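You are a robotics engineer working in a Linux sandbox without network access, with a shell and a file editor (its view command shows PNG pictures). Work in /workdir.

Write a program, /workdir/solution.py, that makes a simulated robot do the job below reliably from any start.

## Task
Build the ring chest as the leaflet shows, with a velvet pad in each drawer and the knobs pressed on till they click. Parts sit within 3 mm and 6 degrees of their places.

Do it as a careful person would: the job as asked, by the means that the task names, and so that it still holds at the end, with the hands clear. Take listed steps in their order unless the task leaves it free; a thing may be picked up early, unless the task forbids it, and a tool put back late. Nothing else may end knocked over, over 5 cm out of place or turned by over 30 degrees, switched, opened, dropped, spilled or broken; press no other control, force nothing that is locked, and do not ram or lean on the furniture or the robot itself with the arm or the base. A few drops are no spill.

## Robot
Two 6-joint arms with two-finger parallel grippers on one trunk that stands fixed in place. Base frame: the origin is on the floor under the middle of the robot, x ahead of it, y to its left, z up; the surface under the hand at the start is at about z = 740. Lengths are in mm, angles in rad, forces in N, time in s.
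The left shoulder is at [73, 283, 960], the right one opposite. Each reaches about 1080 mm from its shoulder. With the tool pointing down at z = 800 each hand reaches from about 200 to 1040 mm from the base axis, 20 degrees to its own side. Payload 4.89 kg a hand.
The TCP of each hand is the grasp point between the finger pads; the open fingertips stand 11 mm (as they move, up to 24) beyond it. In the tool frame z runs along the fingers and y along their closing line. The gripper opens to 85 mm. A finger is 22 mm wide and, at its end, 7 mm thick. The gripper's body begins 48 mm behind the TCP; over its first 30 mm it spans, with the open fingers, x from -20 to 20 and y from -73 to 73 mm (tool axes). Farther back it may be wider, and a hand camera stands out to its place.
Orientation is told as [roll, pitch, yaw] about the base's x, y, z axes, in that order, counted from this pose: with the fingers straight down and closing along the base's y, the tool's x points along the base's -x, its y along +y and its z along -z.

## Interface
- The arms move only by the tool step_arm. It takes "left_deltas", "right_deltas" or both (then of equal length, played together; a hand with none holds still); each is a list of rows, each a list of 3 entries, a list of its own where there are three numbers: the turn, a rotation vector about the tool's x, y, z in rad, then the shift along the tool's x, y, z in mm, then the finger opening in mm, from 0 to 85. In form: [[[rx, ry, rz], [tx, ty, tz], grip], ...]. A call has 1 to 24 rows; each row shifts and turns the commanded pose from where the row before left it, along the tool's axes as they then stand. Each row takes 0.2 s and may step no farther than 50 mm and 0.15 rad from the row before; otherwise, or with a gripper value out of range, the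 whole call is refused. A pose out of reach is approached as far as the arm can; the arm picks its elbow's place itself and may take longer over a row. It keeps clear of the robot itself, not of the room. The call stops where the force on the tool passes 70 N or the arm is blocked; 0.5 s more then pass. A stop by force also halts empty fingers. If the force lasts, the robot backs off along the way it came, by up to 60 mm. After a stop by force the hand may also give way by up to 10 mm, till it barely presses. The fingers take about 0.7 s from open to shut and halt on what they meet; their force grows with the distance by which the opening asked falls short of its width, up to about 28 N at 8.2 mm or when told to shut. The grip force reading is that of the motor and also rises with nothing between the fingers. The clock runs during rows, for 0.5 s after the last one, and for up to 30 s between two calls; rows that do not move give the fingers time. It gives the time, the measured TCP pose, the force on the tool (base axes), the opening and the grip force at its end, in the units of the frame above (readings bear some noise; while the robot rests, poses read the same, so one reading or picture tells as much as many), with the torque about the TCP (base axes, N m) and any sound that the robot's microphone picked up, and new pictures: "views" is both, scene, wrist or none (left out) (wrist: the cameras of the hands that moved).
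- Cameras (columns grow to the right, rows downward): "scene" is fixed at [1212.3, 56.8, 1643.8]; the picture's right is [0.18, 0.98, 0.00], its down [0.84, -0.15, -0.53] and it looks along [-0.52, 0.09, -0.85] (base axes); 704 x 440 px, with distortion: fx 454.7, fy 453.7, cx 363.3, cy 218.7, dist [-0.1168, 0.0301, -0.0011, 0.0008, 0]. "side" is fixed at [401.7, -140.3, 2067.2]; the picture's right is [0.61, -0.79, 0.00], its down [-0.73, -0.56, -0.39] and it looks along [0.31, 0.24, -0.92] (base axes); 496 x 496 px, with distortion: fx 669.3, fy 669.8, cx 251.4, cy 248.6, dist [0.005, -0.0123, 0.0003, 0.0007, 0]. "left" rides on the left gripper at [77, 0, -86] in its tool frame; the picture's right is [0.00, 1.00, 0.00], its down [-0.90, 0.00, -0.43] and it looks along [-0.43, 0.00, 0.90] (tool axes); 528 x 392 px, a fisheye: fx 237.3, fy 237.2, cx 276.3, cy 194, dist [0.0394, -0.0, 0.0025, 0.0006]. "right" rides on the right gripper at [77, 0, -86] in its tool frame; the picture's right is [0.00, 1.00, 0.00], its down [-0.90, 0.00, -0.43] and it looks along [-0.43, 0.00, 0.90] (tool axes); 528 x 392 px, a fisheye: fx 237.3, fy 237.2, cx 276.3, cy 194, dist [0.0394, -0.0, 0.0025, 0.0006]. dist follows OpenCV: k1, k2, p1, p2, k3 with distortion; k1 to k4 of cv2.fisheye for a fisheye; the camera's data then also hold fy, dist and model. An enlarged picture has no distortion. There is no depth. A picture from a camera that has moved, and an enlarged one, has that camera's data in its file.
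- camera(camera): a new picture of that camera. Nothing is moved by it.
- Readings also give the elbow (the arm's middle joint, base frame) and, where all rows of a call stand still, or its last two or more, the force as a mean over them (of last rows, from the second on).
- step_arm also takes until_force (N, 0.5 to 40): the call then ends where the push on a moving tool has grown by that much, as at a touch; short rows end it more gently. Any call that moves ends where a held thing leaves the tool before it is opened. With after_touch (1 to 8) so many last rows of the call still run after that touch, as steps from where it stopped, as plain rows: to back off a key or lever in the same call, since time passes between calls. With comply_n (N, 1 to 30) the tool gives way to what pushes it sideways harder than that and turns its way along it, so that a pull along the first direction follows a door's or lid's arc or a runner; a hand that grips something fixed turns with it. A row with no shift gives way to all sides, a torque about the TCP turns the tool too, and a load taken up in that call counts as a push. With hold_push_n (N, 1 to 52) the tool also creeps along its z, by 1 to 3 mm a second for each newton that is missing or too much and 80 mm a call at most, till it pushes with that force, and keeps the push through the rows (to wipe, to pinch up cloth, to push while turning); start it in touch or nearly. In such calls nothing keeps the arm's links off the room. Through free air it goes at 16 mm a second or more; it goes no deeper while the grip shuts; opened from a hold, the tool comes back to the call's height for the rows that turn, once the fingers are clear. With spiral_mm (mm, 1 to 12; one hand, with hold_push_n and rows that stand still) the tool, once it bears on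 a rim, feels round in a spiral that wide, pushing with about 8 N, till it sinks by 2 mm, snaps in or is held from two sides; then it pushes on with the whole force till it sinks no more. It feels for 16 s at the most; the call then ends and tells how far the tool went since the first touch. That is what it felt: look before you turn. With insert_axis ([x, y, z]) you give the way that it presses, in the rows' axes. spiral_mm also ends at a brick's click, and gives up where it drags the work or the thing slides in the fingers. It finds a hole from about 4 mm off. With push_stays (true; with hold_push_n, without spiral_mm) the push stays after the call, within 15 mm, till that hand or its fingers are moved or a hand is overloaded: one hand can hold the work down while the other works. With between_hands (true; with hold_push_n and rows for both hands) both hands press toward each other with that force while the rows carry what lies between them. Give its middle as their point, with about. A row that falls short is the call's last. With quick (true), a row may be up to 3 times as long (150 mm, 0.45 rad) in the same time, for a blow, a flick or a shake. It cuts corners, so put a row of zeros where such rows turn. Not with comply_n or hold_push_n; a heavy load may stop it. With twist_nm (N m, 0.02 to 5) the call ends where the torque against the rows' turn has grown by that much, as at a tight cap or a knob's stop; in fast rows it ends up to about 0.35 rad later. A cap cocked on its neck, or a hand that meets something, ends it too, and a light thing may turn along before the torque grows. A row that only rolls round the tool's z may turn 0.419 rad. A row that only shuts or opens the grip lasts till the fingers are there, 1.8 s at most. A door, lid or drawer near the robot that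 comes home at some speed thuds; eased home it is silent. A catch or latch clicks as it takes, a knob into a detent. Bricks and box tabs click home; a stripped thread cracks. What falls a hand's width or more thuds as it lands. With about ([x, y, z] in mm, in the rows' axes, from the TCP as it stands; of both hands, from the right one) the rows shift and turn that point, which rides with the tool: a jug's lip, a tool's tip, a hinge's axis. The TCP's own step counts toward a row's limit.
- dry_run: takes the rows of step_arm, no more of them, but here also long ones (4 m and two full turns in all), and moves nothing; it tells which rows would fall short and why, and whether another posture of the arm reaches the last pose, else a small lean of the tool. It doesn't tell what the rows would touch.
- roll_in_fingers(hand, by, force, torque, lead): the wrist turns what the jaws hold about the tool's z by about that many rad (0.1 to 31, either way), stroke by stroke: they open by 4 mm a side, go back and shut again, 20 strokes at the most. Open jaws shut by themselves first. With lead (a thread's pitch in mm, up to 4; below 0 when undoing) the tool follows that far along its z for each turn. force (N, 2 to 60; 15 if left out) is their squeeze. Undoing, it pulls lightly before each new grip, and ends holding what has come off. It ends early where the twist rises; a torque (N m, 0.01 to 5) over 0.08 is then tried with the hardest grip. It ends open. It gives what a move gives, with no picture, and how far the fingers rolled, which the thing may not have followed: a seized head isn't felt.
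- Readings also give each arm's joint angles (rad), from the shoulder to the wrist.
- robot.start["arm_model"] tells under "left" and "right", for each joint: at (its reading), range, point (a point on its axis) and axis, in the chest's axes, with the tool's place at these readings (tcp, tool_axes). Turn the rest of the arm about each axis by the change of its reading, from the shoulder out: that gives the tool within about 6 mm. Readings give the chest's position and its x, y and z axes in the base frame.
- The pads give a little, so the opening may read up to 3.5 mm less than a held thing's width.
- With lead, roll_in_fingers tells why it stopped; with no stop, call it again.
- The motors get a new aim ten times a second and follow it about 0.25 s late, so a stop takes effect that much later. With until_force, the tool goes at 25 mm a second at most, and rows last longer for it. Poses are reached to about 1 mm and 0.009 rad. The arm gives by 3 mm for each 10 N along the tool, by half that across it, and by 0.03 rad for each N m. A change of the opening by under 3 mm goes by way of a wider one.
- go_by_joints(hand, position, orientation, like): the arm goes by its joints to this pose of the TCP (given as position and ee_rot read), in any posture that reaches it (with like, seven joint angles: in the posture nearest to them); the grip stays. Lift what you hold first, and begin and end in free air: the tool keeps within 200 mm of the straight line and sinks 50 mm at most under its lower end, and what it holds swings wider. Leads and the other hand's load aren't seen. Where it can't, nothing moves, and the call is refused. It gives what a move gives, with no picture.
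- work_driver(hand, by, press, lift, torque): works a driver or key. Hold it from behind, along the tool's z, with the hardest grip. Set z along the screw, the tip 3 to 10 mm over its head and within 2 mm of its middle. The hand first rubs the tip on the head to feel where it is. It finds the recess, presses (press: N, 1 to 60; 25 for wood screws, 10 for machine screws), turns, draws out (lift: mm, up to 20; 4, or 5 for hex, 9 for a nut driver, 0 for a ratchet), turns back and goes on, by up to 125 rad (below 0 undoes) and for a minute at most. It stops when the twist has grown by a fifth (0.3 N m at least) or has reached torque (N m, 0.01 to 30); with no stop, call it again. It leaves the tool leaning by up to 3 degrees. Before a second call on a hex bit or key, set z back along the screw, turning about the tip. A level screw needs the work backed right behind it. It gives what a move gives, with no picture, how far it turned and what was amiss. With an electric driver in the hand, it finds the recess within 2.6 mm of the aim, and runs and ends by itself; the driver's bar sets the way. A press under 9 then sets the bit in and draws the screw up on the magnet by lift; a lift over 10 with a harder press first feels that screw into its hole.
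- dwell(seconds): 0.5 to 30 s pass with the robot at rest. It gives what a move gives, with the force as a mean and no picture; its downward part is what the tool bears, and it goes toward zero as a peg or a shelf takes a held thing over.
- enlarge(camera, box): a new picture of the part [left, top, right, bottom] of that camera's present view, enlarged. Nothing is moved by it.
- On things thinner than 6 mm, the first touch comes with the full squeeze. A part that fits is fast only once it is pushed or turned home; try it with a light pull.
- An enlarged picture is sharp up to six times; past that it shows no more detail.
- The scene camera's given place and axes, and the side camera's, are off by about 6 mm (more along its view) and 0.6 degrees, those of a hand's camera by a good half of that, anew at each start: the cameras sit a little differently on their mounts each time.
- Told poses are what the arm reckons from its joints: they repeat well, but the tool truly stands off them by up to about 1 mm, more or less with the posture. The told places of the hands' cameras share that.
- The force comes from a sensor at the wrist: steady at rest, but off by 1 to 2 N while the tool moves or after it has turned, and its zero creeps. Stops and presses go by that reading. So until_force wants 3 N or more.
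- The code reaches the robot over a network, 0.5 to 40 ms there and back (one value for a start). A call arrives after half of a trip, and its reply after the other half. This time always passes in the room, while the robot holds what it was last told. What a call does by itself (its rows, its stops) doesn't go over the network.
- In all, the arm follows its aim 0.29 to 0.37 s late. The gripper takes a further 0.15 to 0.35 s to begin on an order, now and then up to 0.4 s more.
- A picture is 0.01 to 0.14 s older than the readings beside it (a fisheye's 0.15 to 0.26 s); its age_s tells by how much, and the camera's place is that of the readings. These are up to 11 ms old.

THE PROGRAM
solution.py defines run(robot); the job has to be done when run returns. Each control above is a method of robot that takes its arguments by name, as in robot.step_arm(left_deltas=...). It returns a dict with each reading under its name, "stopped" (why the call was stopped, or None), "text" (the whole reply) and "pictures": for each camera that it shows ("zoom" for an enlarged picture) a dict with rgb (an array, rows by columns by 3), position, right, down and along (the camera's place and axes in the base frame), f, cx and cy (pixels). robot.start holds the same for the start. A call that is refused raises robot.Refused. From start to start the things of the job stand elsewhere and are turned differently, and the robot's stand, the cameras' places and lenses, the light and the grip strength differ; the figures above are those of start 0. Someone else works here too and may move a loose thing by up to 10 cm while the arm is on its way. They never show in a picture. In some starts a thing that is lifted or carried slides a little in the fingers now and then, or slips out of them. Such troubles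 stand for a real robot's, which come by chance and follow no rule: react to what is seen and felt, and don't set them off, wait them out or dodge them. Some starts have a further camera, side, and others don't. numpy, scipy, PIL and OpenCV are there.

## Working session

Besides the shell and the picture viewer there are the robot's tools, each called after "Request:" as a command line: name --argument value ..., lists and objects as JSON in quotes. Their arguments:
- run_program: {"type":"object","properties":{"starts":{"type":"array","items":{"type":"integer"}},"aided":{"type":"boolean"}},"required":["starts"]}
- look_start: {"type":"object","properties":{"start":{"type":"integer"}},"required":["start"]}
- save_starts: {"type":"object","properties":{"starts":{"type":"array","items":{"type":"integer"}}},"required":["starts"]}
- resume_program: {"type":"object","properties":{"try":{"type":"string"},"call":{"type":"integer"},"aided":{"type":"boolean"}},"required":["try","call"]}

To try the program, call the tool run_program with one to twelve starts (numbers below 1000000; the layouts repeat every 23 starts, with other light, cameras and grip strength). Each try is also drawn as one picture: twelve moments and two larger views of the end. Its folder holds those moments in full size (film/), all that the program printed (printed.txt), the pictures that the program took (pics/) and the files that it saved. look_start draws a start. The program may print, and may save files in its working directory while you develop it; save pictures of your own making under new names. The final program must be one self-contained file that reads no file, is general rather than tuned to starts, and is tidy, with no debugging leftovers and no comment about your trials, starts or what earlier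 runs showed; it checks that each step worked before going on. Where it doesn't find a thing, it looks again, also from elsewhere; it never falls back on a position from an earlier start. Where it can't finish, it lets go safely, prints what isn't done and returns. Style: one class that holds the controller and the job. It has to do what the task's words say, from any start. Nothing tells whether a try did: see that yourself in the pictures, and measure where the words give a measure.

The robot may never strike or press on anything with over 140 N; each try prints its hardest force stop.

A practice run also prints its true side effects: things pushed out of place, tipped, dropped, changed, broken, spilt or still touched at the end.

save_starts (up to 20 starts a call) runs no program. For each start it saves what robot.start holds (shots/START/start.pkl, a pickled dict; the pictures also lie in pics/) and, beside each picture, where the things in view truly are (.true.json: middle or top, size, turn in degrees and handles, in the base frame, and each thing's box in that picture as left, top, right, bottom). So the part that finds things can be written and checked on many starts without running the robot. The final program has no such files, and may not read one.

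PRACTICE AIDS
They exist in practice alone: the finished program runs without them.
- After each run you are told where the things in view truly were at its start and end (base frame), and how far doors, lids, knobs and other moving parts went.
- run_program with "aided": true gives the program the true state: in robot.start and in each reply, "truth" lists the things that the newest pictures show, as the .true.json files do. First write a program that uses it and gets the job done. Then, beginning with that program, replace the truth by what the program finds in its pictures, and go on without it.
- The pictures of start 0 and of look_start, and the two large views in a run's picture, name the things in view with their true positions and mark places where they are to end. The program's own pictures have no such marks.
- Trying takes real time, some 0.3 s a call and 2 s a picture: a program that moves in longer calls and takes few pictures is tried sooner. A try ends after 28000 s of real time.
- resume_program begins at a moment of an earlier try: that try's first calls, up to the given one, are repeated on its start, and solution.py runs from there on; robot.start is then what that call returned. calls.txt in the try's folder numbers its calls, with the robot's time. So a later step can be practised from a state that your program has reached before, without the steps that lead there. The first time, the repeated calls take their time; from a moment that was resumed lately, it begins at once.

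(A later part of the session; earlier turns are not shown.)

```bash
cd /workdir && wc -l src/main.py && sed -n 1,420p src/main.py
```

```text
1435 src/main.py
"""Builds the ring chest: a pad in each drawer, the drawers in the case, the knobs on.

Poses are 4 x 4 matrices in mm, angles in degrees. A part's origin is the middle of its
underside, and its x points from the front to the back. A hand's origin is its TCP, its y
the closing line and its z the way back to the wrist. A block is a box, given as the map
from the cube -1..1 onto it.
"""
import contextlib
import itertools

import cv2
import numpy as np
from numpy.linalg import inv, norm
from scipy.ndimage import gaussian_filter1d
from scipy.optimize import least_squares
from scipy.sparse.csgraph import dijkstra
from scipy.spatial import ConvexHull, KDTree
from scipy.spatial.transform import Rotation


def frame(x=0.0, y=0.0, z=0.0, heading=0.0, tilt=0.0, roll=0.0):
    """A pose, or an array of poses. A positive tilt lifts the x axis."""
    values = np.stack(np.broadcast_arrays(x, y, z, roll, np.negative(tilt), heading), -1)
    flat = values.reshape(-1, 6).astype(float)
    poses = np.tile(np.eye(4), (len(flat), 1, 1))
    poses[:, :3, :3] = Rotation.from_euler("xyz", flat[:, 3:], degrees=True).as_matrix()
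    poses[:, :3, 3] = flat[:, :3]
    return poses.reshape(values.shape[:-1] + (4, 4))


def coordinates(pose):
    """The arguments of frame that give this pose."""
    roll, pitch, heading = Rotation.from_matrix(pose[:3, :3]).as_euler("xyz", degrees=True)
    return np.array([*pose[:3, 3], heading, -pitch, roll])


def heading_of(pose):
    """The heading of a pose whose y is level, however it is tilted."""
    return np.degrees(np.arctan2(-pose[0, 1], pose[1, 1]))


def twist(motion):
    """The pose made by a rotation vector in rad and a shift."""
    pose = np.eye(4)
    pose[:3, :3] = Rotation.from_rotvec(motion[:3]).as_matrix()
    pose[:3, 3] = motion[3:]
    return pose


def turn_of(pose):
    return Rotation.from_matrix(pose[:3, :3]).as_rotvec()


def apply(pose, points):
    return points @ np.swapaxes(pose[..., :3, :3], -1, -2) + pose[..., None, :3, 3]


def unit(vectors):
    return vectors / (norm(vectors, axis=-1, keepdims=True) + 1e-12)


def lattice(x0, x1, y0, y1, spacing):
    x, y = np.mgrid[x0:x1:spacing, y0:y1:spacing]
    return np.stack([x, y, 0.0 * x], -1)


def block(x0, x1, y0, y1, z0, z1):
    box = np.diag([abs(x1 - x0) / 2, abs(y1 - y0) / 2, abs(z1 - z0) / 2, 1.0])
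    box[:3, 3] = (x0 + x1) / 2, (y0 + y1) / 2, (z0 + z1) / 2
    return box


def swell(blocks, margin):
    grown = np.array(blocks, float).reshape(-1, 4, 4)
    grown[:, :3, :3] *= 1 + margin / norm(grown[:, :3, :3], axis=1, keepdims=True)
    return grown


def gaps(first, second):
    """For each of the first blocks, a lower bound of its distance to the second, at most 20 mm."""
    first, second = np.reshape(first, (-1, 4, 4)), np.reshape(second, (-1, 4, 4))
    apart = second[None, :, :3, 3] - first[:, None, :3, 3]
    spans = abs(first[:, None, :3, :3]).sum(3) + abs(second[None, :, :3, :3]).sum(3)
    i, j = np.nonzero((abs(apart) - spans).max(2) < 20)
    a, b = first[i, :3, :3], second[j, :3, :3]
    rows_a, rows_b = a.swapaxes(1, 2), b.swapaxes(1, 2)
    skew = np.cross(rows_a[:, :, None], rows_b[:, None]).reshape(-1, 9, 3)
    axes = unit(np.concatenate([rows_a, rows_b, skew], 1))
    free = abs(axes @ apart[i, j, :, None])[..., 0] - abs(axes @ a).sum(2) - abs(axes @ b).sum(2)
    least = np.full(len(first), 20.0)
    np.minimum.at(least, i, free.max(1))
    return least


def underside(blocks):
    """The height of each block's lowest corner."""
    return blocks[..., 2, 3] - abs(blocks[..., 2, :3]).sum(-1)


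def hidden(eye, points, blocks):
    """Which points lie in or behind one of the blocks."""
    into = inv(blocks)
    start = apply(into, eye[None])
    ray = apply(into, points) - start + 1e-12
    low, high = (-1 - start) / ray, (1 - start) / ray
    enter, leave = np.minimum(low, high).max(2), np.maximum(low, high).min(2)
    return ((enter < leave) & (enter < 1) & (leave > 0)).any(0)


def slab(x0, x1, y0, y1, z0, z1, bevel):
    """The corners of a box with bevelled edges."""
    box = block(x0, x1, y0, y1, z0, z1)
    return np.vstack([box[:3, 3] + CUBE * (box.diagonal()[:3] - bevel * (1 - axis))
                      for axis in np.eye(3)])


def lathe(*profile):
    """The corners of a solid of revolution, from pairs of radius and height."""
    angles = np.linspace(0, 2 * np.pi, 36, endpoint=False)
    return np.array([[r * np.cos(a), r * np.sin(a), z] for r, z in profile for a in angles])


CUBE = np.array(list(itertools.product((-1.0, 1.0), repeat=3)))
TOOL = np.diag([-1.0, 1.0, -1.0, 1.0])
SIDES = {"left": 1, "right": -1}
OTHER = {"left": "right", "right": "left"}

# The leaflet's drawers from the bottom up, and each one's place in the case.
SLOTS = {"green": frame(-4.1, 0, 6.0), "cream": frame(-4.1, 0, 40.4), "pink": frame(-4.1, 0, 74.8)}
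PAD_SEAT = frame(z=3.0)
KNOB_SEAT = frame(-39.0, 0, 15.0, tilt=90)
LID_TOP = 111.2

WALL = ((0, 3), (2.5, 3), (2.5, 29), (1.5, 30), (0, 30))
SOLIDS = {
    "case": [slab(-43.5, 43.5, -43, 43, 0, 6, 1), slab(-43.5, 40.5, -37, 37, 106.2, LID_TOP, 1),
             slab(-43.5, 34.9, -32.7, -29.7, 6, 106.2, 0.5),
             slab(-43.5, 34.9, 29.7, 32.7, 6, 106.2, 0.5),
             slab(34.9, 37.9, -32.7, 32.7, 6, 106.2, 0.5),
             slab(-43.5, 34.9, -29.7, 29.7, 37.4, 40.4, 0.5),
             slab(-43.5, 34.9, -29.7, 29.7, 71.8, 74.8, 0.5)],
    "drawer": [slab(-39, 39, -29, 29, 0, 3, 0.5)]
    + [np.array([(x, s * (29 - d), z) for x in (-39, 39) for d, z in WALL]) for s in (-1, 1)]
    + [np.array([(s * (39 - d), y, z) for y in (-26.5, 26.5) for d, z in WALL]) for s in (-1, 1)]
    + [apply(KNOB_SEAT, lathe((2, 0), (2, 5), (1, 6)))],
    "pad": [slab(-35.7, 35.7, -25.7, 25.7, 0, 7, 1.6)]
    + [slab(x - 9.75, x + 9.75, -9, 9, 5.3, 22, 3.4) for x in (-20, 0, 20)],
    "knob": [lathe((6, 0), (6, 1.55), (4.6, 2.55)), lathe((4.6, 2.55), (4.6, 5)),
             lathe((4.6, 5), (7.5, 7), (7.5, 14), (6, 15.55))],
}
BULK = {
    "case": np.array([block(-43.5, 43.5, -43, 43, 0, 6), block(-43.5, 40.5, -37, 37, 6, LID_TOP)]),
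    "drawer": np.array([block(-39, 39, -29, 29, 0, 30), block(-45, -39, -2, 2, 13, 17)]),
    "pad": np.array([block(-35.7, 35.7, -25.7, 25.7, 0, 7), block(-30, 30, -9, 9, 7, 22)]),
    "knob": np.array([block(-7.5, 7.5, -7.5, 7.5, 0, 15.6)]),
}
WALLS = np.array([block(-39, -36.5, -29, 29, 0, 30), block(36.5, 39, -29, 29, 0, 30),
                  block(-39, 39, -29, -26.5, 0, 30), block(-39, 39, 26.5, 29, 0, 30)])
FORECOURT = block(-140, 45, -48, 48, 0, 110)

# What the fingers close on, along a part's x and along its y.
WIDTHS = {"case": (84, 74), "drawer": (78, 58), "pad": (59.5, 18), "knob": (15, 15)}
# How much narrower they are told to close. Their full force would dent the case, and could
# squeeze a round knob out at speed.
SQUEEZE = {"case": 5, "drawer": 10, "pad": 10, "knob": 3.4}
# Hand poses in the part's frame.
DRAWER_GRIPS = [frame(-27.1, 0, 25.0, tilt=25), frame(-28.7, 0, 25.1, tilt=33)]
PAD_GRIPS = [frame(0, 0, 33), frame(-4.4, 0, 34.8, tilt=12), frame(-9.5, 0, 35.4, tilt=24),
             frame(4.4, 0, 34.8, tilt=-12)]
KNOB_GRIPS = [frame(11.3, 0, 26.4, tilt=-50)]
FRONT_VIEW = frame(-215, 0, 175, tilt=25) @ frame(77, 0, -86)
PUSH = frame(-60.2, 0, 30.3, tilt=30)
GRIPS = {
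    "case": [frame(heading=h) @ frame(0, 0, 108.7, tilt=t) for t in (0, 15, 30, 42) for h in (0, 180)],
    "drawer": DRAWER_GRIPS + [frame(heading=h) @ frame(-t / 5, 0, 25, tilt=t)
                              for t in (0, 25) for h in (0, 180)],
    "pad": PAD_GRIPS + [frame(-14, 0, 35, tilt=38)] + [frame(heading=90) @ grip for grip in (
        frame(0, 0, 28), frame(-6, 0, 30.5, tilt=20), frame(-11, 0, 30.7, tilt=38))],
    "knob": KNOB_GRIPS,
}
# A fallen knob's poses over the place of its head, and the grips that take it there.
LYING = frame(z=7.5, tilt=90) @ frame(z=-10.5)
UPTURNED = frame(z=15.55, roll=180)
LYING_GRIP = inv(LYING) @ frame(0, 0, 4.3, tilt=12) @ frame(z=24)
UPTURNED_GRIP = inv(UPTURNED) @ frame(-7, 0, 11.5, tilt=-60) @ frame(z=24)
# How each of the two is to rest next, and the grip from which it drops so.
RIGHTING = [(frame(), frame(-5.7, 0, 12.3, tilt=-64) @ frame(z=24)),
            (LYING, inv(LYING) @ frame(-6.5, 0, 7.5, tilt=30) @ frame(z=24))]
# Turns about a part's own z that leave it the same.
SYMMETRY = {"case": [0], "drawer": [0], "pad": [0, 180], "knob": range(0, 360, 15)}

# How far a fit may turn (rad) and shift (mm) a part, as standard deviations.
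LOOSE = np.array([0.01, 0.01, 0.1, 10, 10, 10])
ON_TABLE = np.array([1e-6, 1e-6, 0.3, 10, 10, 0.3])
UNTURNED = np.array([1e-6, 1e-6, 1e-6, 10, 10, 0.3])
UPRIGHT = np.array([0.002, 0.002, 0.3, 10, 10, 2.0])
NUDGED = np.array([1e-4, 1e-4, 0.006, 3, 2, 0.4])
IN_HAND = np.array([0.006, 0.3, 0.006, 5, 0.3, 5])
IN_DRAWER = np.array([0.01, 0.01, 0.01, 0.5, 0.5, 0.4])
IN_SLOT = np.array([0.001, 0.001, 0.01, 5, 0.7, 0.3])
ON_STUD = np.array([0.001, 0.001, 0.001, 0.5, 0.5, 0.5])
RESTRAINT = 0.004

# Sideways offsets in mm for one try after another at a slot or a stud.
MISSES = np.array([(0, 0), (0, 0), (0, 1), (0, -1), (1, 0), (-1, 0)])
NEARBY = frame([0, 8, -8, 0, 0], [0, 0, 0, 8, -8])
AWAY = frame(5000)
HOVER = 70.0
CARRY_HEIGHTS = (8, 20, 32, 46, 72, 100, 128)
MARGIN = 4.0
# The second hand's force on the lid in N, and the share of its height that the case gives per N.
LIGHT_HOLD, FIRM_HOLD = 9, 16
GIVE = 0.0013
PATIENCE = 12


def lowered(colour, force):
    """A drawer's place in the case, whose walls give a little under a force on the lid."""
    return frame(z=-GIVE * force * SLOTS[colour][2, 3]) @ SLOTS[colour]


class ChestBuilder:
    """The two arms, what their cameras have found, and the steps of the leaflet."""

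    def __init__(self, robot):
        self.robot = robot
        self.reading = dict(robot.start)
        self.aim = {hand: self.pose(hand) for hand in SIDES}
        self.opening = {hand: 85.0 for hand in SIDES}
        self.level = {hand: 740.0 for hand in SIDES}
        self.mount, self.base, self.tint = {}, {}, {}
        for hand in SIDES:
            picture = robot.start["pictures"][hand]
            camera = np.eye(4)
            axes = np.transpose([picture[key] for key in ("right", "down", "along")])
            camera[:3, :3] = Rotation.from_matrix(axes).as_matrix()
            camera[:3, 3] = picture["position"]
            self.mount[hand] = inv(self.pose(hand)) @ camera
            self.base[hand] = np.add(robot.start["chest position"],
                                     robot.start["arm_model"][hand]["point"][0])
        self.edges = {}
        self.calibrated = set()
        self.parts = {}
        self.held = {}
        self.leaflet = np.zeros((0, 4, 4))
        self.table = None
        self.worker = None
        self.hold = 0
        self.filled, self.lined, self.shelved, self.closed, self.knobbed = (set() for _ in range(5))
        self.origin = {}

    # ------------------------------------------------------------------ the job

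    def run(self):
        for _ in range(len(self.steps_left()) + PATIENCE):
            if not self.steps_left():
                break
            try:
                self.survey()
                self.calibrate()
                self.take_step()
            except (RuntimeError, self.robot.Refused) as trouble:
                print("Trouble:", trouble)
            self.withdraw()
        for what, _, _ in self.steps_left():
            print("Not done:", what)

    def steps_left(self):
        """The leaflet's steps that are still to do, in its order."""
        steps = []
        for colour in SLOTS:
            if colour not in self.lined:
                steps.append((f"the pad in the {colour} drawer", self.line_drawer, colour))
            if colour not in self.closed:
                steps.append((f"the {colour} drawer in the case", self.shelve_drawer, colour))
        return steps + [(f"the knob on the {colour} drawer", self.mount_knob, colour)
                        for colour in SLOTS if colour not in self.knobbed]

    def take_step(self):
        if self.worker is None:
            side = sum(self.parts[colour][1, 3] for colour in SLOTS if colour in self.parts)
            self.worker = "left" if side >= 0 else "right"
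        _, action, colour = self.steps_left()[0]
        action(colour)

    def line_drawer(self, colour):
        """Lowers a pad into the drawer."""
        if colour in self.filled:
            self.check_lining(colour)
            return

        def seats(hand, grip):
            for seat in PAD_SEAT @ frame(heading=SYMMETRY["pad"]):
                poses = frame(z=[0, 35, HOVER]) @ self.part(colour) @ seat @ grip
                if self.is_clear(hand, poses, 23, skip=[colour]):
                    yield seat

        def suits(hand, grip):
            return bool(list(seats(hand, grip)))

        self.make_way(lambda: any(suits(hand, grip) for hand in SIDES for grip in PAD_GRIPS), [colour])
        hand = self.fetch(self.loose("pad", self.parts[colour]), PAD_GRIPS, suits)
        seat = next(seats(hand, inv(self.held[hand][1])), None)
        if seat is None:
            raise RuntimeError("the pad can't be brought to the drawer")
        for beyond in (45, 25, 0):
            stand = self.carrying(hand, self.parts[colour] @ seat @ frame(beyond, 0, 42))
            if self.is_clear(hand, stand[None], 23, margin=8, travelling=True):
                break
        self.travel(hand, stand)
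        view = self.look(hand, self.bulk(colour), self.load(hand))
        self.check_held(hand, view)
        seat = self.locate(colour, view) @ seat
        self.align(hand, seat @ frame(z=32), [0, 0, 4], 0.8)
        self.move(hand, [frame(z=-33) @ self.aim[hand]], pace=4, until_force=4)
        height = (inv(seat) @ self.pose(hand) @ self.held[hand][1])[2, 3]
        if height > 9:
            self.move(hand, [frame(z=42 - height) @ self.aim[hand]])
            raise RuntimeError(f"the pad stopped {height:.0f} mm above the drawer's floor")
        self.release(hand, 23)
        self.move(hand, [frame(z=HOVER) @ self.aim[hand]])
        self.filled.add(colour)
        self.check_lining(colour, hand)

    def check_lining(self, colour, hand=None):
        """Looks whether the pad lies flat on the drawer's floor."""
        if hand is None:
            self.make_way(lambda: any(self.takers(colour)))
            hand, pose, grip = next(self.takers(colour))
            self.park(OTHER[hand])
            self.travel(hand, pose @ grip @ frame(z=HOVER), 85)
        view = self.look(hand, self.bulk(colour))
        drawer = self.locate(colour, view)
        if self.fit("pad", drawer @ PAD_SEAT, view, IN_DRAWER, 1.5, drawer @ WALLS)[1] < 0.5:
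            raise RuntimeError(f"the pad doesn't lie flat in the {colour} drawer")
        self.lined.add(colour)

    def shelve_drawer(self, colour):
        """Slides the drawer into its slot and pushes it home."""
        self.arrange_case()
        if colour not in self.shelved:
            self.insert_drawer(colour)
            self.push_home(colour, 35)
        self.close_drawers()

    def insert_drawer(self, colour):
        """Carries the drawer more than half way into its slot, and lets it go."""
        self.look_at_front()
        hand = self.fetch([colour], DRAWER_GRIPS, lambda taker, grip: taker == self.worker)
        stand = self.carrying(hand, self.slot(colour) @ frame(-94, 0, -1.5))
        self.travel(hand, stand)
        self.hold_case(LIGHT_HOLD)
        for miss in MISSES:
            view = self.look(hand, self.load(hand), self.bulk("case"))
            self.check_held(hand, view)
            inward = self.locate("case", view, NUDGED)[:3, 0]
            slot = self.slot(colour) @ frame(z=0.55)
            self.align(hand, slot @ frame(-82, *0.6 * miss), -5 * inward, 0.4)
            ahead = frame(*47 * inward) @ self.aim[hand]
            self.move(hand, [ahead], pace=2.2, until_force=5)
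            if norm(self.pose(hand)[:3, 3] - ahead[:3, 3]) < 4:
                break
            self.move(hand, [frame(*-54 * inward) @ ahead, stand], pace=8, rest=3)
        else:
            raise RuntimeError(f"the {colour} drawer meets something on its way in")
        self.release(hand, 68)
        self.shelved.add(colour)
        self.move(hand, [frame(*-50 * inward) @ frame(z=15) @ self.aim[hand]])

    def push_home(self, colour, proud):
        """Pushes the drawer's front with the fingertips, one on each side of the stud."""
        before, home, after = self.slot(colour) @ frame([-proud - 24, 3, -30]) @ PUSH
        self.travel(self.worker, before, 26)
        self.hold_case(LIGHT_HOLD)
        self.move(self.worker, [home], pace=4, until_force=5)
        self.move(self.worker, [after])

    def close_drawers(self):
        """Looks whether the drawers are home with their knobs on, and pushes in any that isn't."""
        for _ in range(5):
            view = self.look_at_front()
            for colour in reversed([colour for colour in SLOTS if colour in self.shelved]):
                self.closed.discard(colour)
                proud = self.standing_out(colour, view)
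                if proud > 1.8:
                    self.push_home(colour, proud)
                    break
                self.closed.add(colour)
            else:
                return
        raise RuntimeError("a drawer doesn't go home")

    def standing_out(self, colour, view):
        """How far a drawer stands out of its slot. Also notes whether it has its knob."""
        home = self.slot(colour)
        insides = self.insides()
        drawer, match = self.fit(colour, home @ frame(-np.arange(0, 42, 4)), view, IN_SLOT, 2.5, insides)
        if match < 0.4:
            raise RuntimeError(f"the {colour} drawer isn't seen in its slot")
        if self.fit("knob", drawer @ KNOB_SEAT, view, ON_STUD, 1, insides)[1] < 0.55:
            self.knobbed.discard(colour)
        return -(inv(home) @ drawer)[0, 3]

    def mount_knob(self, colour):
        """Presses a knob on the drawer's stud while the other hand holds the case down."""
        self.arrange_case()
        self.close_drawers()
        knobs = self.loose("knob", self.parts["case"])
        hand = self.fetch(knobs, KNOB_GRIPS, lambda taker, grip: taker == self.worker)
        for miss in MISSES:
            self.travel(hand, self.carrying(hand, self.slot(colour) @ KNOB_SEAT @ frame(24, 0, 18)))
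            self.hold_case(FIRM_HOLD)
            view = self.look(hand, self.bulk("case"))
            inward = self.locate("case", view, NUDGED)[:3, 0]
            drawer, match = self.fit(colour, self.slot(colour), view, IN_SLOT / 4, 1, self.insides())
            if match < 0.4:
                raise RuntimeError(f"the stud of the {colour} drawer isn't seen")
            self.grip(hand, 5)
            self.check_held(hand)
            self.align(hand, self.spun(hand, drawer @ KNOB_SEAT @ frame(*miss, 9)), -4 * inward, 0.5)
```

```bash
cd /workdir && sed -n 420,930p src/main.py
```

```text
            self.align(hand, self.spun(hand, drawer @ KNOB_SEAT @ frame(*miss, 9)), -4 * inward, 0.5)
            pressed = frame(*14 * inward) @ self.aim[hand]
            if "snap" in self.move(hand, [pressed], pace=2, until_force=9)["text"]:
                break
            self.move(hand, [frame(*-23 * inward) @ pressed], pace=6)
        else:
            raise RuntimeError(f"the knob doesn't click on the {colour} drawer")
        self.release(hand, 26)
        self.move(hand, [frame(*-25 * inward) @ self.aim[hand]], pace=10)
        self.knobbed.add(colour)
        self.closed.discard(colour)
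        self.close_drawers()

    def spun(self, hand, knob):
        """The knob's pose, spun about its axis so that the hand holding it is level."""
        poses = knob @ frame(heading=np.arange(-30, 30, 0.25))
        return poses[abs((poses @ inv(self.held[hand][1]))[:, 2, 1]).argmin()]

    # ------------------------------------------------------------------ the case

    def slot(self, colour):
        return self.part("case") @ lowered(colour, self.hold)

    def insides(self):
        return self.parts["case"] @ block(-41.5, 43, -39, 39, 1, LID_TOP - 3)[None]

    def hold_pose(self):
        """Where the second hand can bear on the lid, or None."""
        hand, case = OTHER[self.worker], self.parts["case"]
        lid = (case @ frame(z=LID_TOP))[:3, 3]
        press = self.slot("pink") @ KNOB_SEAT @ frame([0, 24], 0, [0, 18]) @ KNOB_GRIPS[0]
        for tilt, turn in itertools.product((0, 12, 24), (0, 40, -40)):
            heading = self.bearing(hand, lid) + turn * SIDES[hand]
            pose = frame(*lid, heading) @ frame(z=11 * np.sin(np.radians(tilt)), tilt=tilt) @ frame(z=23.5)
            poses = frame(z=[-10, 25]) @ pose
            if (self.is_clear(hand, poses, 30, skip=["case"]) and
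                    gaps(self.body(hand, poses, 30), self.body(self.worker, press, 15)).min() >= 20):
                return pose
        return None

    def hold_case(self, force):
        """The second hand bears on the lid, so that the light case doesn't slide away."""
        if self.hold:
            return
        hand, pose = OTHER[self.worker], self.hold_pose()
        if pose is None:
            raise RuntimeError("the second hand can't reach the case")
        self.travel(hand, frame(z=12) @ pose, 30)
        self.hold = force
        self.move(hand, [frame(z=-2) @ pose], pace=3, until_force=4)
        down = -(pose @ TOOL)[2, :3]
        self.move(hand, [], rest=15, hold_push_n=force, push_stays=True, insert_axis=down.tolist())
        if abs(self.pose(hand)[2, 3] - pose[2, 3]) > 9:
            raise RuntimeError("the lid wasn't felt under the fingers")

    def leave_case(self):
        """Takes the second hand off the lid."""
        if self.hold:
            hand = OTHER[self.worker]
            above = frame(z=40) @ self.pose(hand)
            if self.move(hand, [above], pace=6)["stopped"]:
                self.move(hand, [above], pace=6)
            self.aim[hand] = self.pose(hand)
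            self.hold = 0

    def is_workable(self, margin=MARGIN):
        """Whether the hands could do the rest of the job with the case standing as it does."""
        case = self.part("case")
        if self.inland(apply(case @ FORECOURT, CUBE)).min() < margin:
            return False
        if gaps(case @ FORECOURT, self.others("case")).min() < margin:
            return False
        for slot in case @ np.array(list(SLOTS.values())):
            poses = np.concatenate([slot @ frame([-95, -30]) @ DRAWER_GRIPS[0],
                                    slot @ KNOB_SEAT @ frame([0, 24], 0, [0, 18]) @ KNOB_GRIPS[0]])
            if not self.is_clear(self.worker, poses, 58, margin, skip=["case"], stretch=800 - margin):
                return False
        return (self.is_clear(self.worker, case @ FRONT_VIEW[None], 85, skip=["case"])
                and self.hold_pose() is not None)

    def arrange_case(self):
        self.make_way(self.is_workable, ["case"])

    def case_sites(self):
        """Yields sites where both hands can work at the case, those that block fewest parts first."""
        def within_reach():
            return sum(any(self.takers(name, DRAWER_GRIPS if name in SLOTS else None))
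                       for name in self.parts if name != "case")

        case, spots = self.parts["case"], self.spots(20)
        headings = SIDES[self.worker] * np.arange(-75, 16, 15)
        sites = frame(spots[:, :1], spots[:, 1:], case[2, 3], headings).reshape(-1, 4, 4)
        cost = norm(sites[:, :2, 3] - case[:2, 3], axis=1) + np.tile(abs(abs(headings) - 30), len(spots))
        most, worse = self.supposing("case", AWAY, within_reach), []
        for site in sites[np.argsort(cost)]:
            if self.supposing("case", site, lambda: self.is_workable(15)):
                if all(self.supposing("case", near, within_reach) == most for near in NEARBY @ site):
                    yield site
                else:
                    worse.append(site)
        yield from worse

    def look_at_front(self):
        self.leave_case()
        self.park(OTHER[self.worker])
        case = self.parts["case"]
        self.travel(self.worker, case @ FRONT_VIEW, 85)
        view = self.look(self.worker, self.bulk("case"), case @ block(-85, 0, -30, 30, 6, 36)[None])
        self.locate("case", view, UPRIGHT)
        return view

    # ------------------------------------------------------------------ handling

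    @staticmethod
    def kind(name):
        return "drawer" if name in SLOTS else name.split()[0]

    def part(self, name):
        if name not in self.parts:
            raise RuntimeError(f"the {name} part isn't to be seen")
        return self.parts[name]

    def loose(self, kind, pose):
        """The loose parts of a kind, the nearest to this pose first."""
        names = [name for name in self.parts if self.kind(name) == kind]
        if not names:
            raise RuntimeError(f"no loose {kind} is to be seen")
        return sorted(names, key=lambda name: norm(self.parts[name][:3, 3] - pose[:3, 3]))

    def width(self, name, grip):
        return WIDTHS[self.kind(name)][int(abs(grip[1, 1]) > 0.7)]

    def can_take(self, hand, name, pose, grip):
        grasp = pose @ grip
        poses = np.concatenate([grasp @ frame(z=[0, 20, 45, HOVER]), frame(z=[15]) @ grasp])
        return self.is_clear(hand, poses, self.width(name, grip) + 11, skip=[name])

    def takers(self, name, grips=None, suits=lambda hand, grip: True):
        """Yields each hand, pose of the part and grip by which it can be taken."""
        kind, pose = self.kind(name), self.part(name)
        poses = pose @ frame(heading=SYMMETRY[kind])
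        if self.has_fallen(name):
            if grips:
                return
            lying = pose[2, 2] > -0.5
            poses, grips = pose[None] if lying else poses, [LYING_GRIP if lying else UPTURNED_GRIP]
        for grip, hand in itertools.product(grips or GRIPS[kind], SIDES):
            if suits(hand, grip):
                strain = self.arm(hand, poses @ grip)[0]
                for turned in poses[np.argsort(strain)[:(strain < 1).sum()]]:
                    if self.can_take(hand, name, turned, grip):
                        yield hand, turned, grip

    def has_fallen(self, name):
        return self.parts[name][2, 2] < 0.5

    def fetch(self, names, grips, suits):
        """Picks up one of these parts in a way that suits, making that possible first."""
        def ways(*wishes):
            return ((name, *way) for name in names for way in self.takers(name, *wishes))

        for _ in range(3):
            self.make_way(lambda: any(ways()))
            self.make_way(lambda: any(ways(grips, suits)), names)
            name, hand, pose, grip = next(ways(grips, suits))
            if self.pick(hand, name, pose, grip):
                return hand
        raise RuntimeError(f"the {name} keeps falling over")

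    def supposing(self, name, pose, question):
        """Answers the question as if the part stood at this pose."""
        real, self.parts[name] = self.parts[name], pose
        answer = question()
        self.parts[name] = real
        return answer

    def make_way(self, is_good, names=()):
        """Moves parts until is_good() holds: one of these, or one that is in the way."""
        for _ in range(7):
            if is_good():
                return
            blockers = [name for name in list(self.parts)
                        if name not in names and self.supposing(name, AWAY, is_good)]
            if not any(self.shift(name, is_good)
                       for name in sorted([*names, *blockers], key=lambda name: name == "case")):
                break
        raise RuntimeError("there is no room for the next move")

    def shift(self, name, is_good):
        """Moves the part to the nearest place where is_good() holds. Tells whether it tried.

        A fallen knob is turned a quarter turn nearer to standing instead.
        """
        ways = {(hand, grip.tobytes()): (hand, pose, grip)
                for hand, pose, grip in reversed(list(self.takers(name)))}
        if not ways:
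            return False
        ways = list(ways.values())[::-1]
        fallen = self.has_fallen(name)
        rest, leave = RIGHTING[int(self.parts[name][2, 2] < -0.5)] if fallen else (np.eye(4), None)
        for spot in self.case_sites() if name == "case" else self.resting_places(name, ways[0][1]):
            spot = spot @ rest
            for hand, pose, grip in ways:
                if self.can_take(hand, name, spot, leave if fallen else grip):
                    break
            else:
                continue
            if fallen or all(self.supposing(name, near, is_good) for near in NEARBY @ spot):
                if self.pick(hand, name, pose, grip):
                    if fallen:
                        self.held[hand] = name, inv(leave)
                    self.put_down(hand, spot)
                    self.park(OTHER[self.worker])
                return True
        return False

    def resting_places(self, name, pose):
        """Yields upright poses on the free table, the nearest to this pose first."""
        spots, others = self.spots(30), self.others(name)
        if "case" in self.parts:
            others = np.concatenate([others, self.parts["case"] @ FORECOURT[None]])
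        for x, y in spots[np.argsort(norm(spots - pose[:2, 3], axis=1))]:
            for turn in (0, 45, -45, 90, -90, 135, -135, 180):
                spot = frame(x, y, self.level[self.worker], heading_of(pose) + turn)
                if gaps(spot @ BULK[self.kind(name)], others).min() >= 20:
                    yield spot

    def pick(self, hand, name, pose, grip):
        """Takes the part and lifts it a little, unless it turns out to rest in another way."""
        width = self.width(name, grip)
        self.park(OTHER[hand])
        self.parts[name] = pose
        self.travel(hand, pose @ grip @ frame(z=HOVER), width + 11)
        if self.kind(name) == "knob":
            found = self.locate_knob(name, self.look(hand, swell(self.bulk(name), 8)))
        else:
            found = self.locate(name, self.look(hand, self.bulk(name)))
        if norm(turn_of(inv(pose) @ found)) > 0.35:
            return False
        self.move(hand, [found @ grip @ frame(z=25)], rest=0)
        if self.move(hand, [found @ grip], pace=5, until_force=8)["stopped"]:
            self.move(hand, [found @ grip @ frame(z=HOVER)])
            raise RuntimeError(f"the fingers met something on their way to the {name}")
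        self.grip(hand, width - SQUEEZE[self.kind(name)])
        if not self.feels(hand, width):
            self.grip(hand, width + 11)
            self.move(hand, [self.aim[hand] @ frame(z=HOVER)])
            raise RuntimeError(f"the fingers didn't close on the {name}")
        self.held[hand], self.origin[hand] = (name, inv(grip)), found
        del self.parts[name]
        self.insist(self.move(hand, [frame(z=8) @ self.aim[hand]], pace=4))
        return True

    def feels(self, hand, width):
        """Whether the fingers have halted on something of this width."""
        least = max(width - 3.5, self.opening[hand] + 1.5)
        return least < self.reading[hand + "_gripper_width"] < width + 2

    def put_down(self, hand, pose):
        name = self.held[hand][0]
        self.travel(hand, self.carrying(hand, frame(z=8) @ pose))
        self.move(hand, [self.carrying(hand, frame(z=-1) @ pose)], pace=2, until_force=4)
        self.release(hand, self.width(*self.held[hand]) + 11)
        self.parts[name] = pose
        self.move(hand, [self.aim[hand] @ frame(z=HOVER)])

    def release(self, hand, opening):
        del self.held[hand]
        self.grip(hand, opening)

    def carrying(self, hand, pose):
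        """The hand's pose that brings what it holds to this pose."""
        return pose @ inv(self.held[hand][1])

    def check_held(self, hand, view=None):
        """Measures how the part really sits in the fingers. Gives how far it has slid."""
        view = view or self.look(hand, self.load(hand))
        name, seat = self.held[hand]
        kind, before = self.kind(name), view["pose"] @ seat
        if kind == "knob":
            guesses, freedom, reach = before @ frame([0, -3, 3, -6, 6]), IN_HAND * [1, 0.2, 1, 1, 1, 1], 3
        else:
            guesses, freedom, reach = frame(z=[0, -5]) @ before, IN_HAND, 7
        pose, match = self.fit(kind, guesses, view, freedom, reach, pivot=view["pose"])
        if match < 0.4:
            raise RuntimeError(f"the {name} isn't seen in the fingers")
        self.held[hand] = name, inv(view["pose"]) @ pose
        return norm(apply(pose, SOLIDS[kind][0]) - apply(before, SOLIDS[kind][0]), axis=1).max()

    def withdraw(self):
        """Sets down whatever is held and takes both hands away."""
        self.leave_case()
        for hand in sorted(SIDES, key=lambda hand: (hand in self.held, hand == self.worker)):
            try:
                if hand in self.held:
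                    self.put_down(hand, self.origin[hand])
                self.park(hand)
            except (RuntimeError, self.robot.Refused) as trouble:
                print("Trouble:", trouble)
                self.escape(hand)

    def escape(self, hand):
        """Lowers a load till it rests, lets it go, and draws the hand back along its fingers."""
        if hand in self.held:
            fall = underside(self.load(hand)).min() - self.level[hand]
            with contextlib.suppress(RuntimeError):
                self.move(hand, [frame(z=-fall - 2) @ self.aim[hand]], pace=4, until_force=4)
                self.release(hand, self.width(*self.held[hand]) + 11)
        back = self.aim[hand] @ frame(z=50)
        self.move(hand, [back, frame(z=max(930 - back[2, 3], 0)) @ back], pace=5, until_force=10)

    # ------------------------------------------------------------------ moving

    def pose(self, hand):
        pose = np.eye(4)
        pose[:3, :3] = Rotation.from_euler("xyz", self.reading[hand + "_ee_rot"]).as_matrix()
        pose[:3, 3] = self.reading[hand + "_position"]
        return pose

    def bearing(self, hand, point):
        """The heading from the arm's base to the point."""
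        reach = point - self.base[hand]
        return np.degrees(np.arctan2(reach[1], reach[0]))

    def between(self, hand, start, end, pace, turn=7.0):
        """Poses on the straight way from start to end, turning the way the wrist allows."""
        ends = np.array([coordinates(start), coordinates(end)])
        azimuth = np.array([self.bearing(hand, place) for place in ends[:, :3]]) + 10 * SIDES[hand]
        ends[:, 3] = azimuth + (ends[:, 3] - azimuth + 180) % 360 - 180
        change = ends[1] - ends[0]
        count = int(max(norm(change[:3]) / pace, norm(change[3:]) / turn)) + 1
        return frame(*np.linspace(ends[0], ends[1], count + 1)[1:].T)

    def move(self, hand, corners, opening=None, pace=30.0, rest=2, **options):
        """Moves straight from corner to corner, by pace mm a row. Gives the last reply."""
        if opening is not None:
            self.opening[hand] = float(opening)
        poses = []
        for start, end in zip([self.aim[hand]] + corners, corners):
            poses += list(self.between(hand, start, end, pace))
        poses += [poses[-1] if poses else self.aim[hand]] * rest
        for first in range(0, len(poses), 24):
            chain = np.array([self.aim[hand]] + poses[first:first + 24]) @ TOOL
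            rows = [[turn_of(step).tolist(), step[:3, 3].tolist(), self.opening[hand]]
                    for step in inv(chain[:-1]) @ chain[1:]]
            reply = self.robot.step_arm(**{hand + "_deltas": rows}, **options)
            self.reading.update(reply)
            start, self.aim[hand] = self.aim[hand], chain[-1] @ TOOL
            if reply["stopped"]:
                way = unit((self.aim[hand] - start)[:3, 3])
                reached = frame(*way * (way @ (self.pose(hand) - start)[:3, 3])) @ start
                self.aim[hand] = reached if "row's line" in reply["stopped"] else self.pose(hand)
                break
        if hand in self.held and not self.feels(hand, self.width(*self.held[hand])):
            raise RuntimeError(f"the {self.held.pop(hand)[0]} slipped out of the fingers")
        return reply

    def grip(self, hand, opening):
        self.move(hand, [], opening, rest=1)

    @staticmethod
    def insist(reply):
        if reply["stopped"]:
            raise RuntimeError(f"a move was stopped: {reply['stopped']}")

    def align(self, hand, goal, back, tolerance):
        """Brings the held part to the goal, and again if it has slid in the fingers meanwhile."""
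        for _ in range(4):
            self.settle(hand, goal, back, tolerance)
            if self.check_held(hand) < 0.4 + tolerance:
                return

    def settle(self, hand, goal, back, tolerance):
        """Closes in on the goal. Each try comes the same way from back, as the joints stick."""
        aim = self.carrying(hand, goal)
        corners = apply(BULK[self.kind(self.held[hand][0])][0], CUBE)
        for tries in range(9):
            lead = frame(*back) @ aim
            swing = lead @ frame(0, 2.5, 0, 0.8, 0.8, -0.8)
            self.insist(self.move(hand, [swing, swing, lead, lead, aim], pace=5, rest=4))
            pose = self.pose(hand) @ self.held[hand][1]
            aside = np.cross(apply(goal, corners) - apply(pose, corners), unit(np.array(back)))
            if norm(aside, axis=1).max() < tolerance + 0.04 * tries:
                return
            error = inv(pose) @ goal
            aim = goal @ twist(0.7 * np.r_[turn_of(error), error[:3, 3]]) @ inv(goal) @ aim

    def park(self, hand):
        home = frame(600, 540 * SIDES[hand], 1030)
        if norm(self.aim[hand][:3, 3] - home[:3, 3]) > 10:
            self.travel(hand, home, 85)

    def travel(self, hand, goal, opening=None):
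        """Goes to the goal by the first way that is clear, after rising out of a tight place."""
        def room(poses):
            widths = {self.reading[hand + "_gripper_width"], opening} - {None}
            return np.min([self.clearance(hand, poses, width, travelling=True) for width in widths], 0)

        rises = frame(z=np.arange(0, 130, 5)) @ self.aim[hand]
        start = rises[np.argmax(room(rises) >= 2.5)]
        if start[2, 3] > self.aim[hand][2, 3]:
            self.insist(self.move(hand, [start], pace=5, until_force=8))
        for margin in (12, 5):
            for corners in self.routes(hand, start, goal, margin):
                poses = np.concatenate([self.between(hand, a, b, 10) for a, b in zip([start] + corners, corners)])
                from_ends = norm(poses[:, None, :3, 3] - [start[:3, 3], goal[:3, 3]], axis=2).min(1)
                if (room(poses) >= np.where(from_ends > 3 * margin, margin, 2.5)).all():
                    self.follow(hand, corners, opening)
                    return
        raise RuntimeError(f"there is no clear way for the {hand} hand")

    def follow(self, hand, corners, opening):
        """Goes along the corners. What the arm was told drifts, so that is reckoned anew."""
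        goal = corners[-1]
        for way in (corners, [goal]):
            self.insist(self.move(hand, way, opening, 20 if hand in self.held else 40, rest=3))
            error = inv(goal) @ self.pose(hand)
            if norm(error[:3, 3]) < 3:
                self.aim[hand] = goal @ twist([*turn_of(error) / 4, *error[:3, 3] / 2])
                return
            self.aim[hand] = self.pose(hand)
        raise RuntimeError(f"the {hand} hand fell short of its goal")

    def routes(self, hand, start, goal, margin):
        """Yields ways as lists of corners, the best first. The hand halts at a repeated one."""
        if hand not in self.held or norm(goal[:2, 3] - start[:2, 3]) < 40:
            yield [goal]
        if hand in self.held:
            yield from self.low_routes(hand, start, goal, margin)
        for rise, pull in itertools.product((20, 32, 60, 100, 150, 210, 280), (0, 70, 150)):
            height = min(start[2, 3], goal[2, 3]) + rise
            corners = []
            for pose in (start, goal):
                inward = unit(self.base[hand][:2] - pose[:2, 3])
                corners += [frame(*pull * inward, max(height - pose[2, 3], 0)) @ pose] * 2
            yield corners + [goal]

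    def low_routes(self, hand, start, goal, margin):
        """Yields ways on which a load would not fall far, nor off the table.

        It goes from node to node of a grid, and is turned at one of them.
        """
        turns = np.array([start, *self.between(hand, start, goal, np.inf, 30)])
        loads = self.load(hand, turns[:, None])
        places = np.c_[loads[:, 0, :2, 3], underside(loads).min(1) - self.level[hand]]
        ends = places[[0, -1]]
        spots = np.vstack([ends[:, :2], self.spots(20, 25)])
        nodes = np.vstack([ends, [(*spot, z) for z in CARRY_HEIGHTS for spot in spots]])
        poses = frame(*np.moveaxis(nodes - places[:, None], 2, 0)) @ turns[:, None]
        opening = self.reading[hand + "_gripper_width"]
        room = np.array([self.clearance(hand, each, opening, travelling=True) for each in poses])
        needed = np.where(KDTree(ends).query(nodes)[0] > 3 * margin, margin + 2, 2.5)
        risk = 1 + nodes[:, 2] / 12 + 3 * (self.inland(nodes) < 70) + (20 - room) / 5
        risk[room < needed] = np.inf
        links = KDTree(nodes).sparse_distance_matrix(KDTree(nodes), 46, output_type="coo_matrix")
        lengths, cost, trees = links.data + 1, 50 * risk.max(0), []
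        for end, rate in enumerate(risk[[0, -1]]):
            links.data = lengths * (rate[links.row] + rate[links.col]) / 2
            costs, tree = dijkstra(links, indices=end, return_predecessors=True)
            cost += costs
            trees.append(tree)
        for node in np.argsort(cost)[:min(np.isfinite(cost).sum(), 100)]:
            paths = [[node], [node]]
            for path, tree in zip(paths, trees):
                while tree[path[-1]] >= 0:
                    path.append(tree[path[-1]])
            yield [*poses[0, paths[0][::-1]], *poses[:, node], *poses[-1, paths[1]]]

    # ------------------------------------------------------------------ room

    def arm(self, hand, poses, stretch=806.0):
        """For each pose of the hand: the arm's strain (1 at a limit), and its links' blocks."""
        side, base, up = SIDES[hand], self.base[hand], poses[:, :3, 2]
        wrist = poses[:, :3, 3] + 242.1 * up
        reach = (wrist - base)[:, :2]
        azimuth = (np.arctan2(reach[:, 1], reach[:, 0])
                   + np.arcsin(side * 134 / np.maximum(norm(reach, axis=1), 134)))
        across = np.stack([-np.sin(azimuth), np.cos(azimuth), 0 * azimuth], 1)
        link = unit(np.cross(across, up))
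        knuckle = wrist - 100 * link
        cuff = knuckle + side * 134 * across
        span = norm(cuff - base, axis=1, keepdims=True)
        along = np.minimum((425 ** 2 - 392.2 ** 2 + span ** 2) / (2 * span), 425)
        way = (cuff - base) / span
        elbow = base + along * way + np.sqrt(425 ** 2 - along ** 2) * np.cross(way, across)
        spin = np.arccos(np.clip((link * poses[:, :3, 0]).sum(1), -1, 1))
        strain = np.max([span[:, 0] / stretch, spin / 2.85, abs((across * up).sum(1)) / 0.85], 0)
        links = []
        for a, b, side_way in ((elbow, cuff, across), (cuff, knuckle, link),
                               (knuckle, wrist, across), (wrist, wrist - 90 * up, link)):
            axis = unit(b - a)
            columns = [(b - a) / 2 + 52 * axis, 42 * side_way, 42 * np.cross(axis, side_way), (a + b) / 2]
            box = np.tile(np.eye(4), (len(poses), 1, 1))
            box[:, :3] = np.stack(columns, 2)
            links.append(box)
        return strain, np.stack(links, 1)

    @staticmethod
    def gripper(opening):
        """The gripper's blocks; the last is its camera."""
        half = opening / 2
        tip = -np.interp(opening, [18, 40, 58, 70, 85], [24, 22.6, 19.2, 16, 11])
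        palm = max(66, half + 32)
        blocks = []
        for s in (-1, 1):
            blocks += [block(-11, 11, s * half, s * (half + 7), tip, tip + 38),
                       block(-8, 8, s * half, s * (half + 13.5), tip + 6, tip + 43),
                       block(-20, 20, s * half, s * (half + 32), tip + 45, 55)]
        return np.array(blocks + [block(-20, 20, -palm, palm, 55, 100), block(28, 57, -18, 18, 83, 122),
                                  block(-102, -36, -15, 15, 82, 128)])
```

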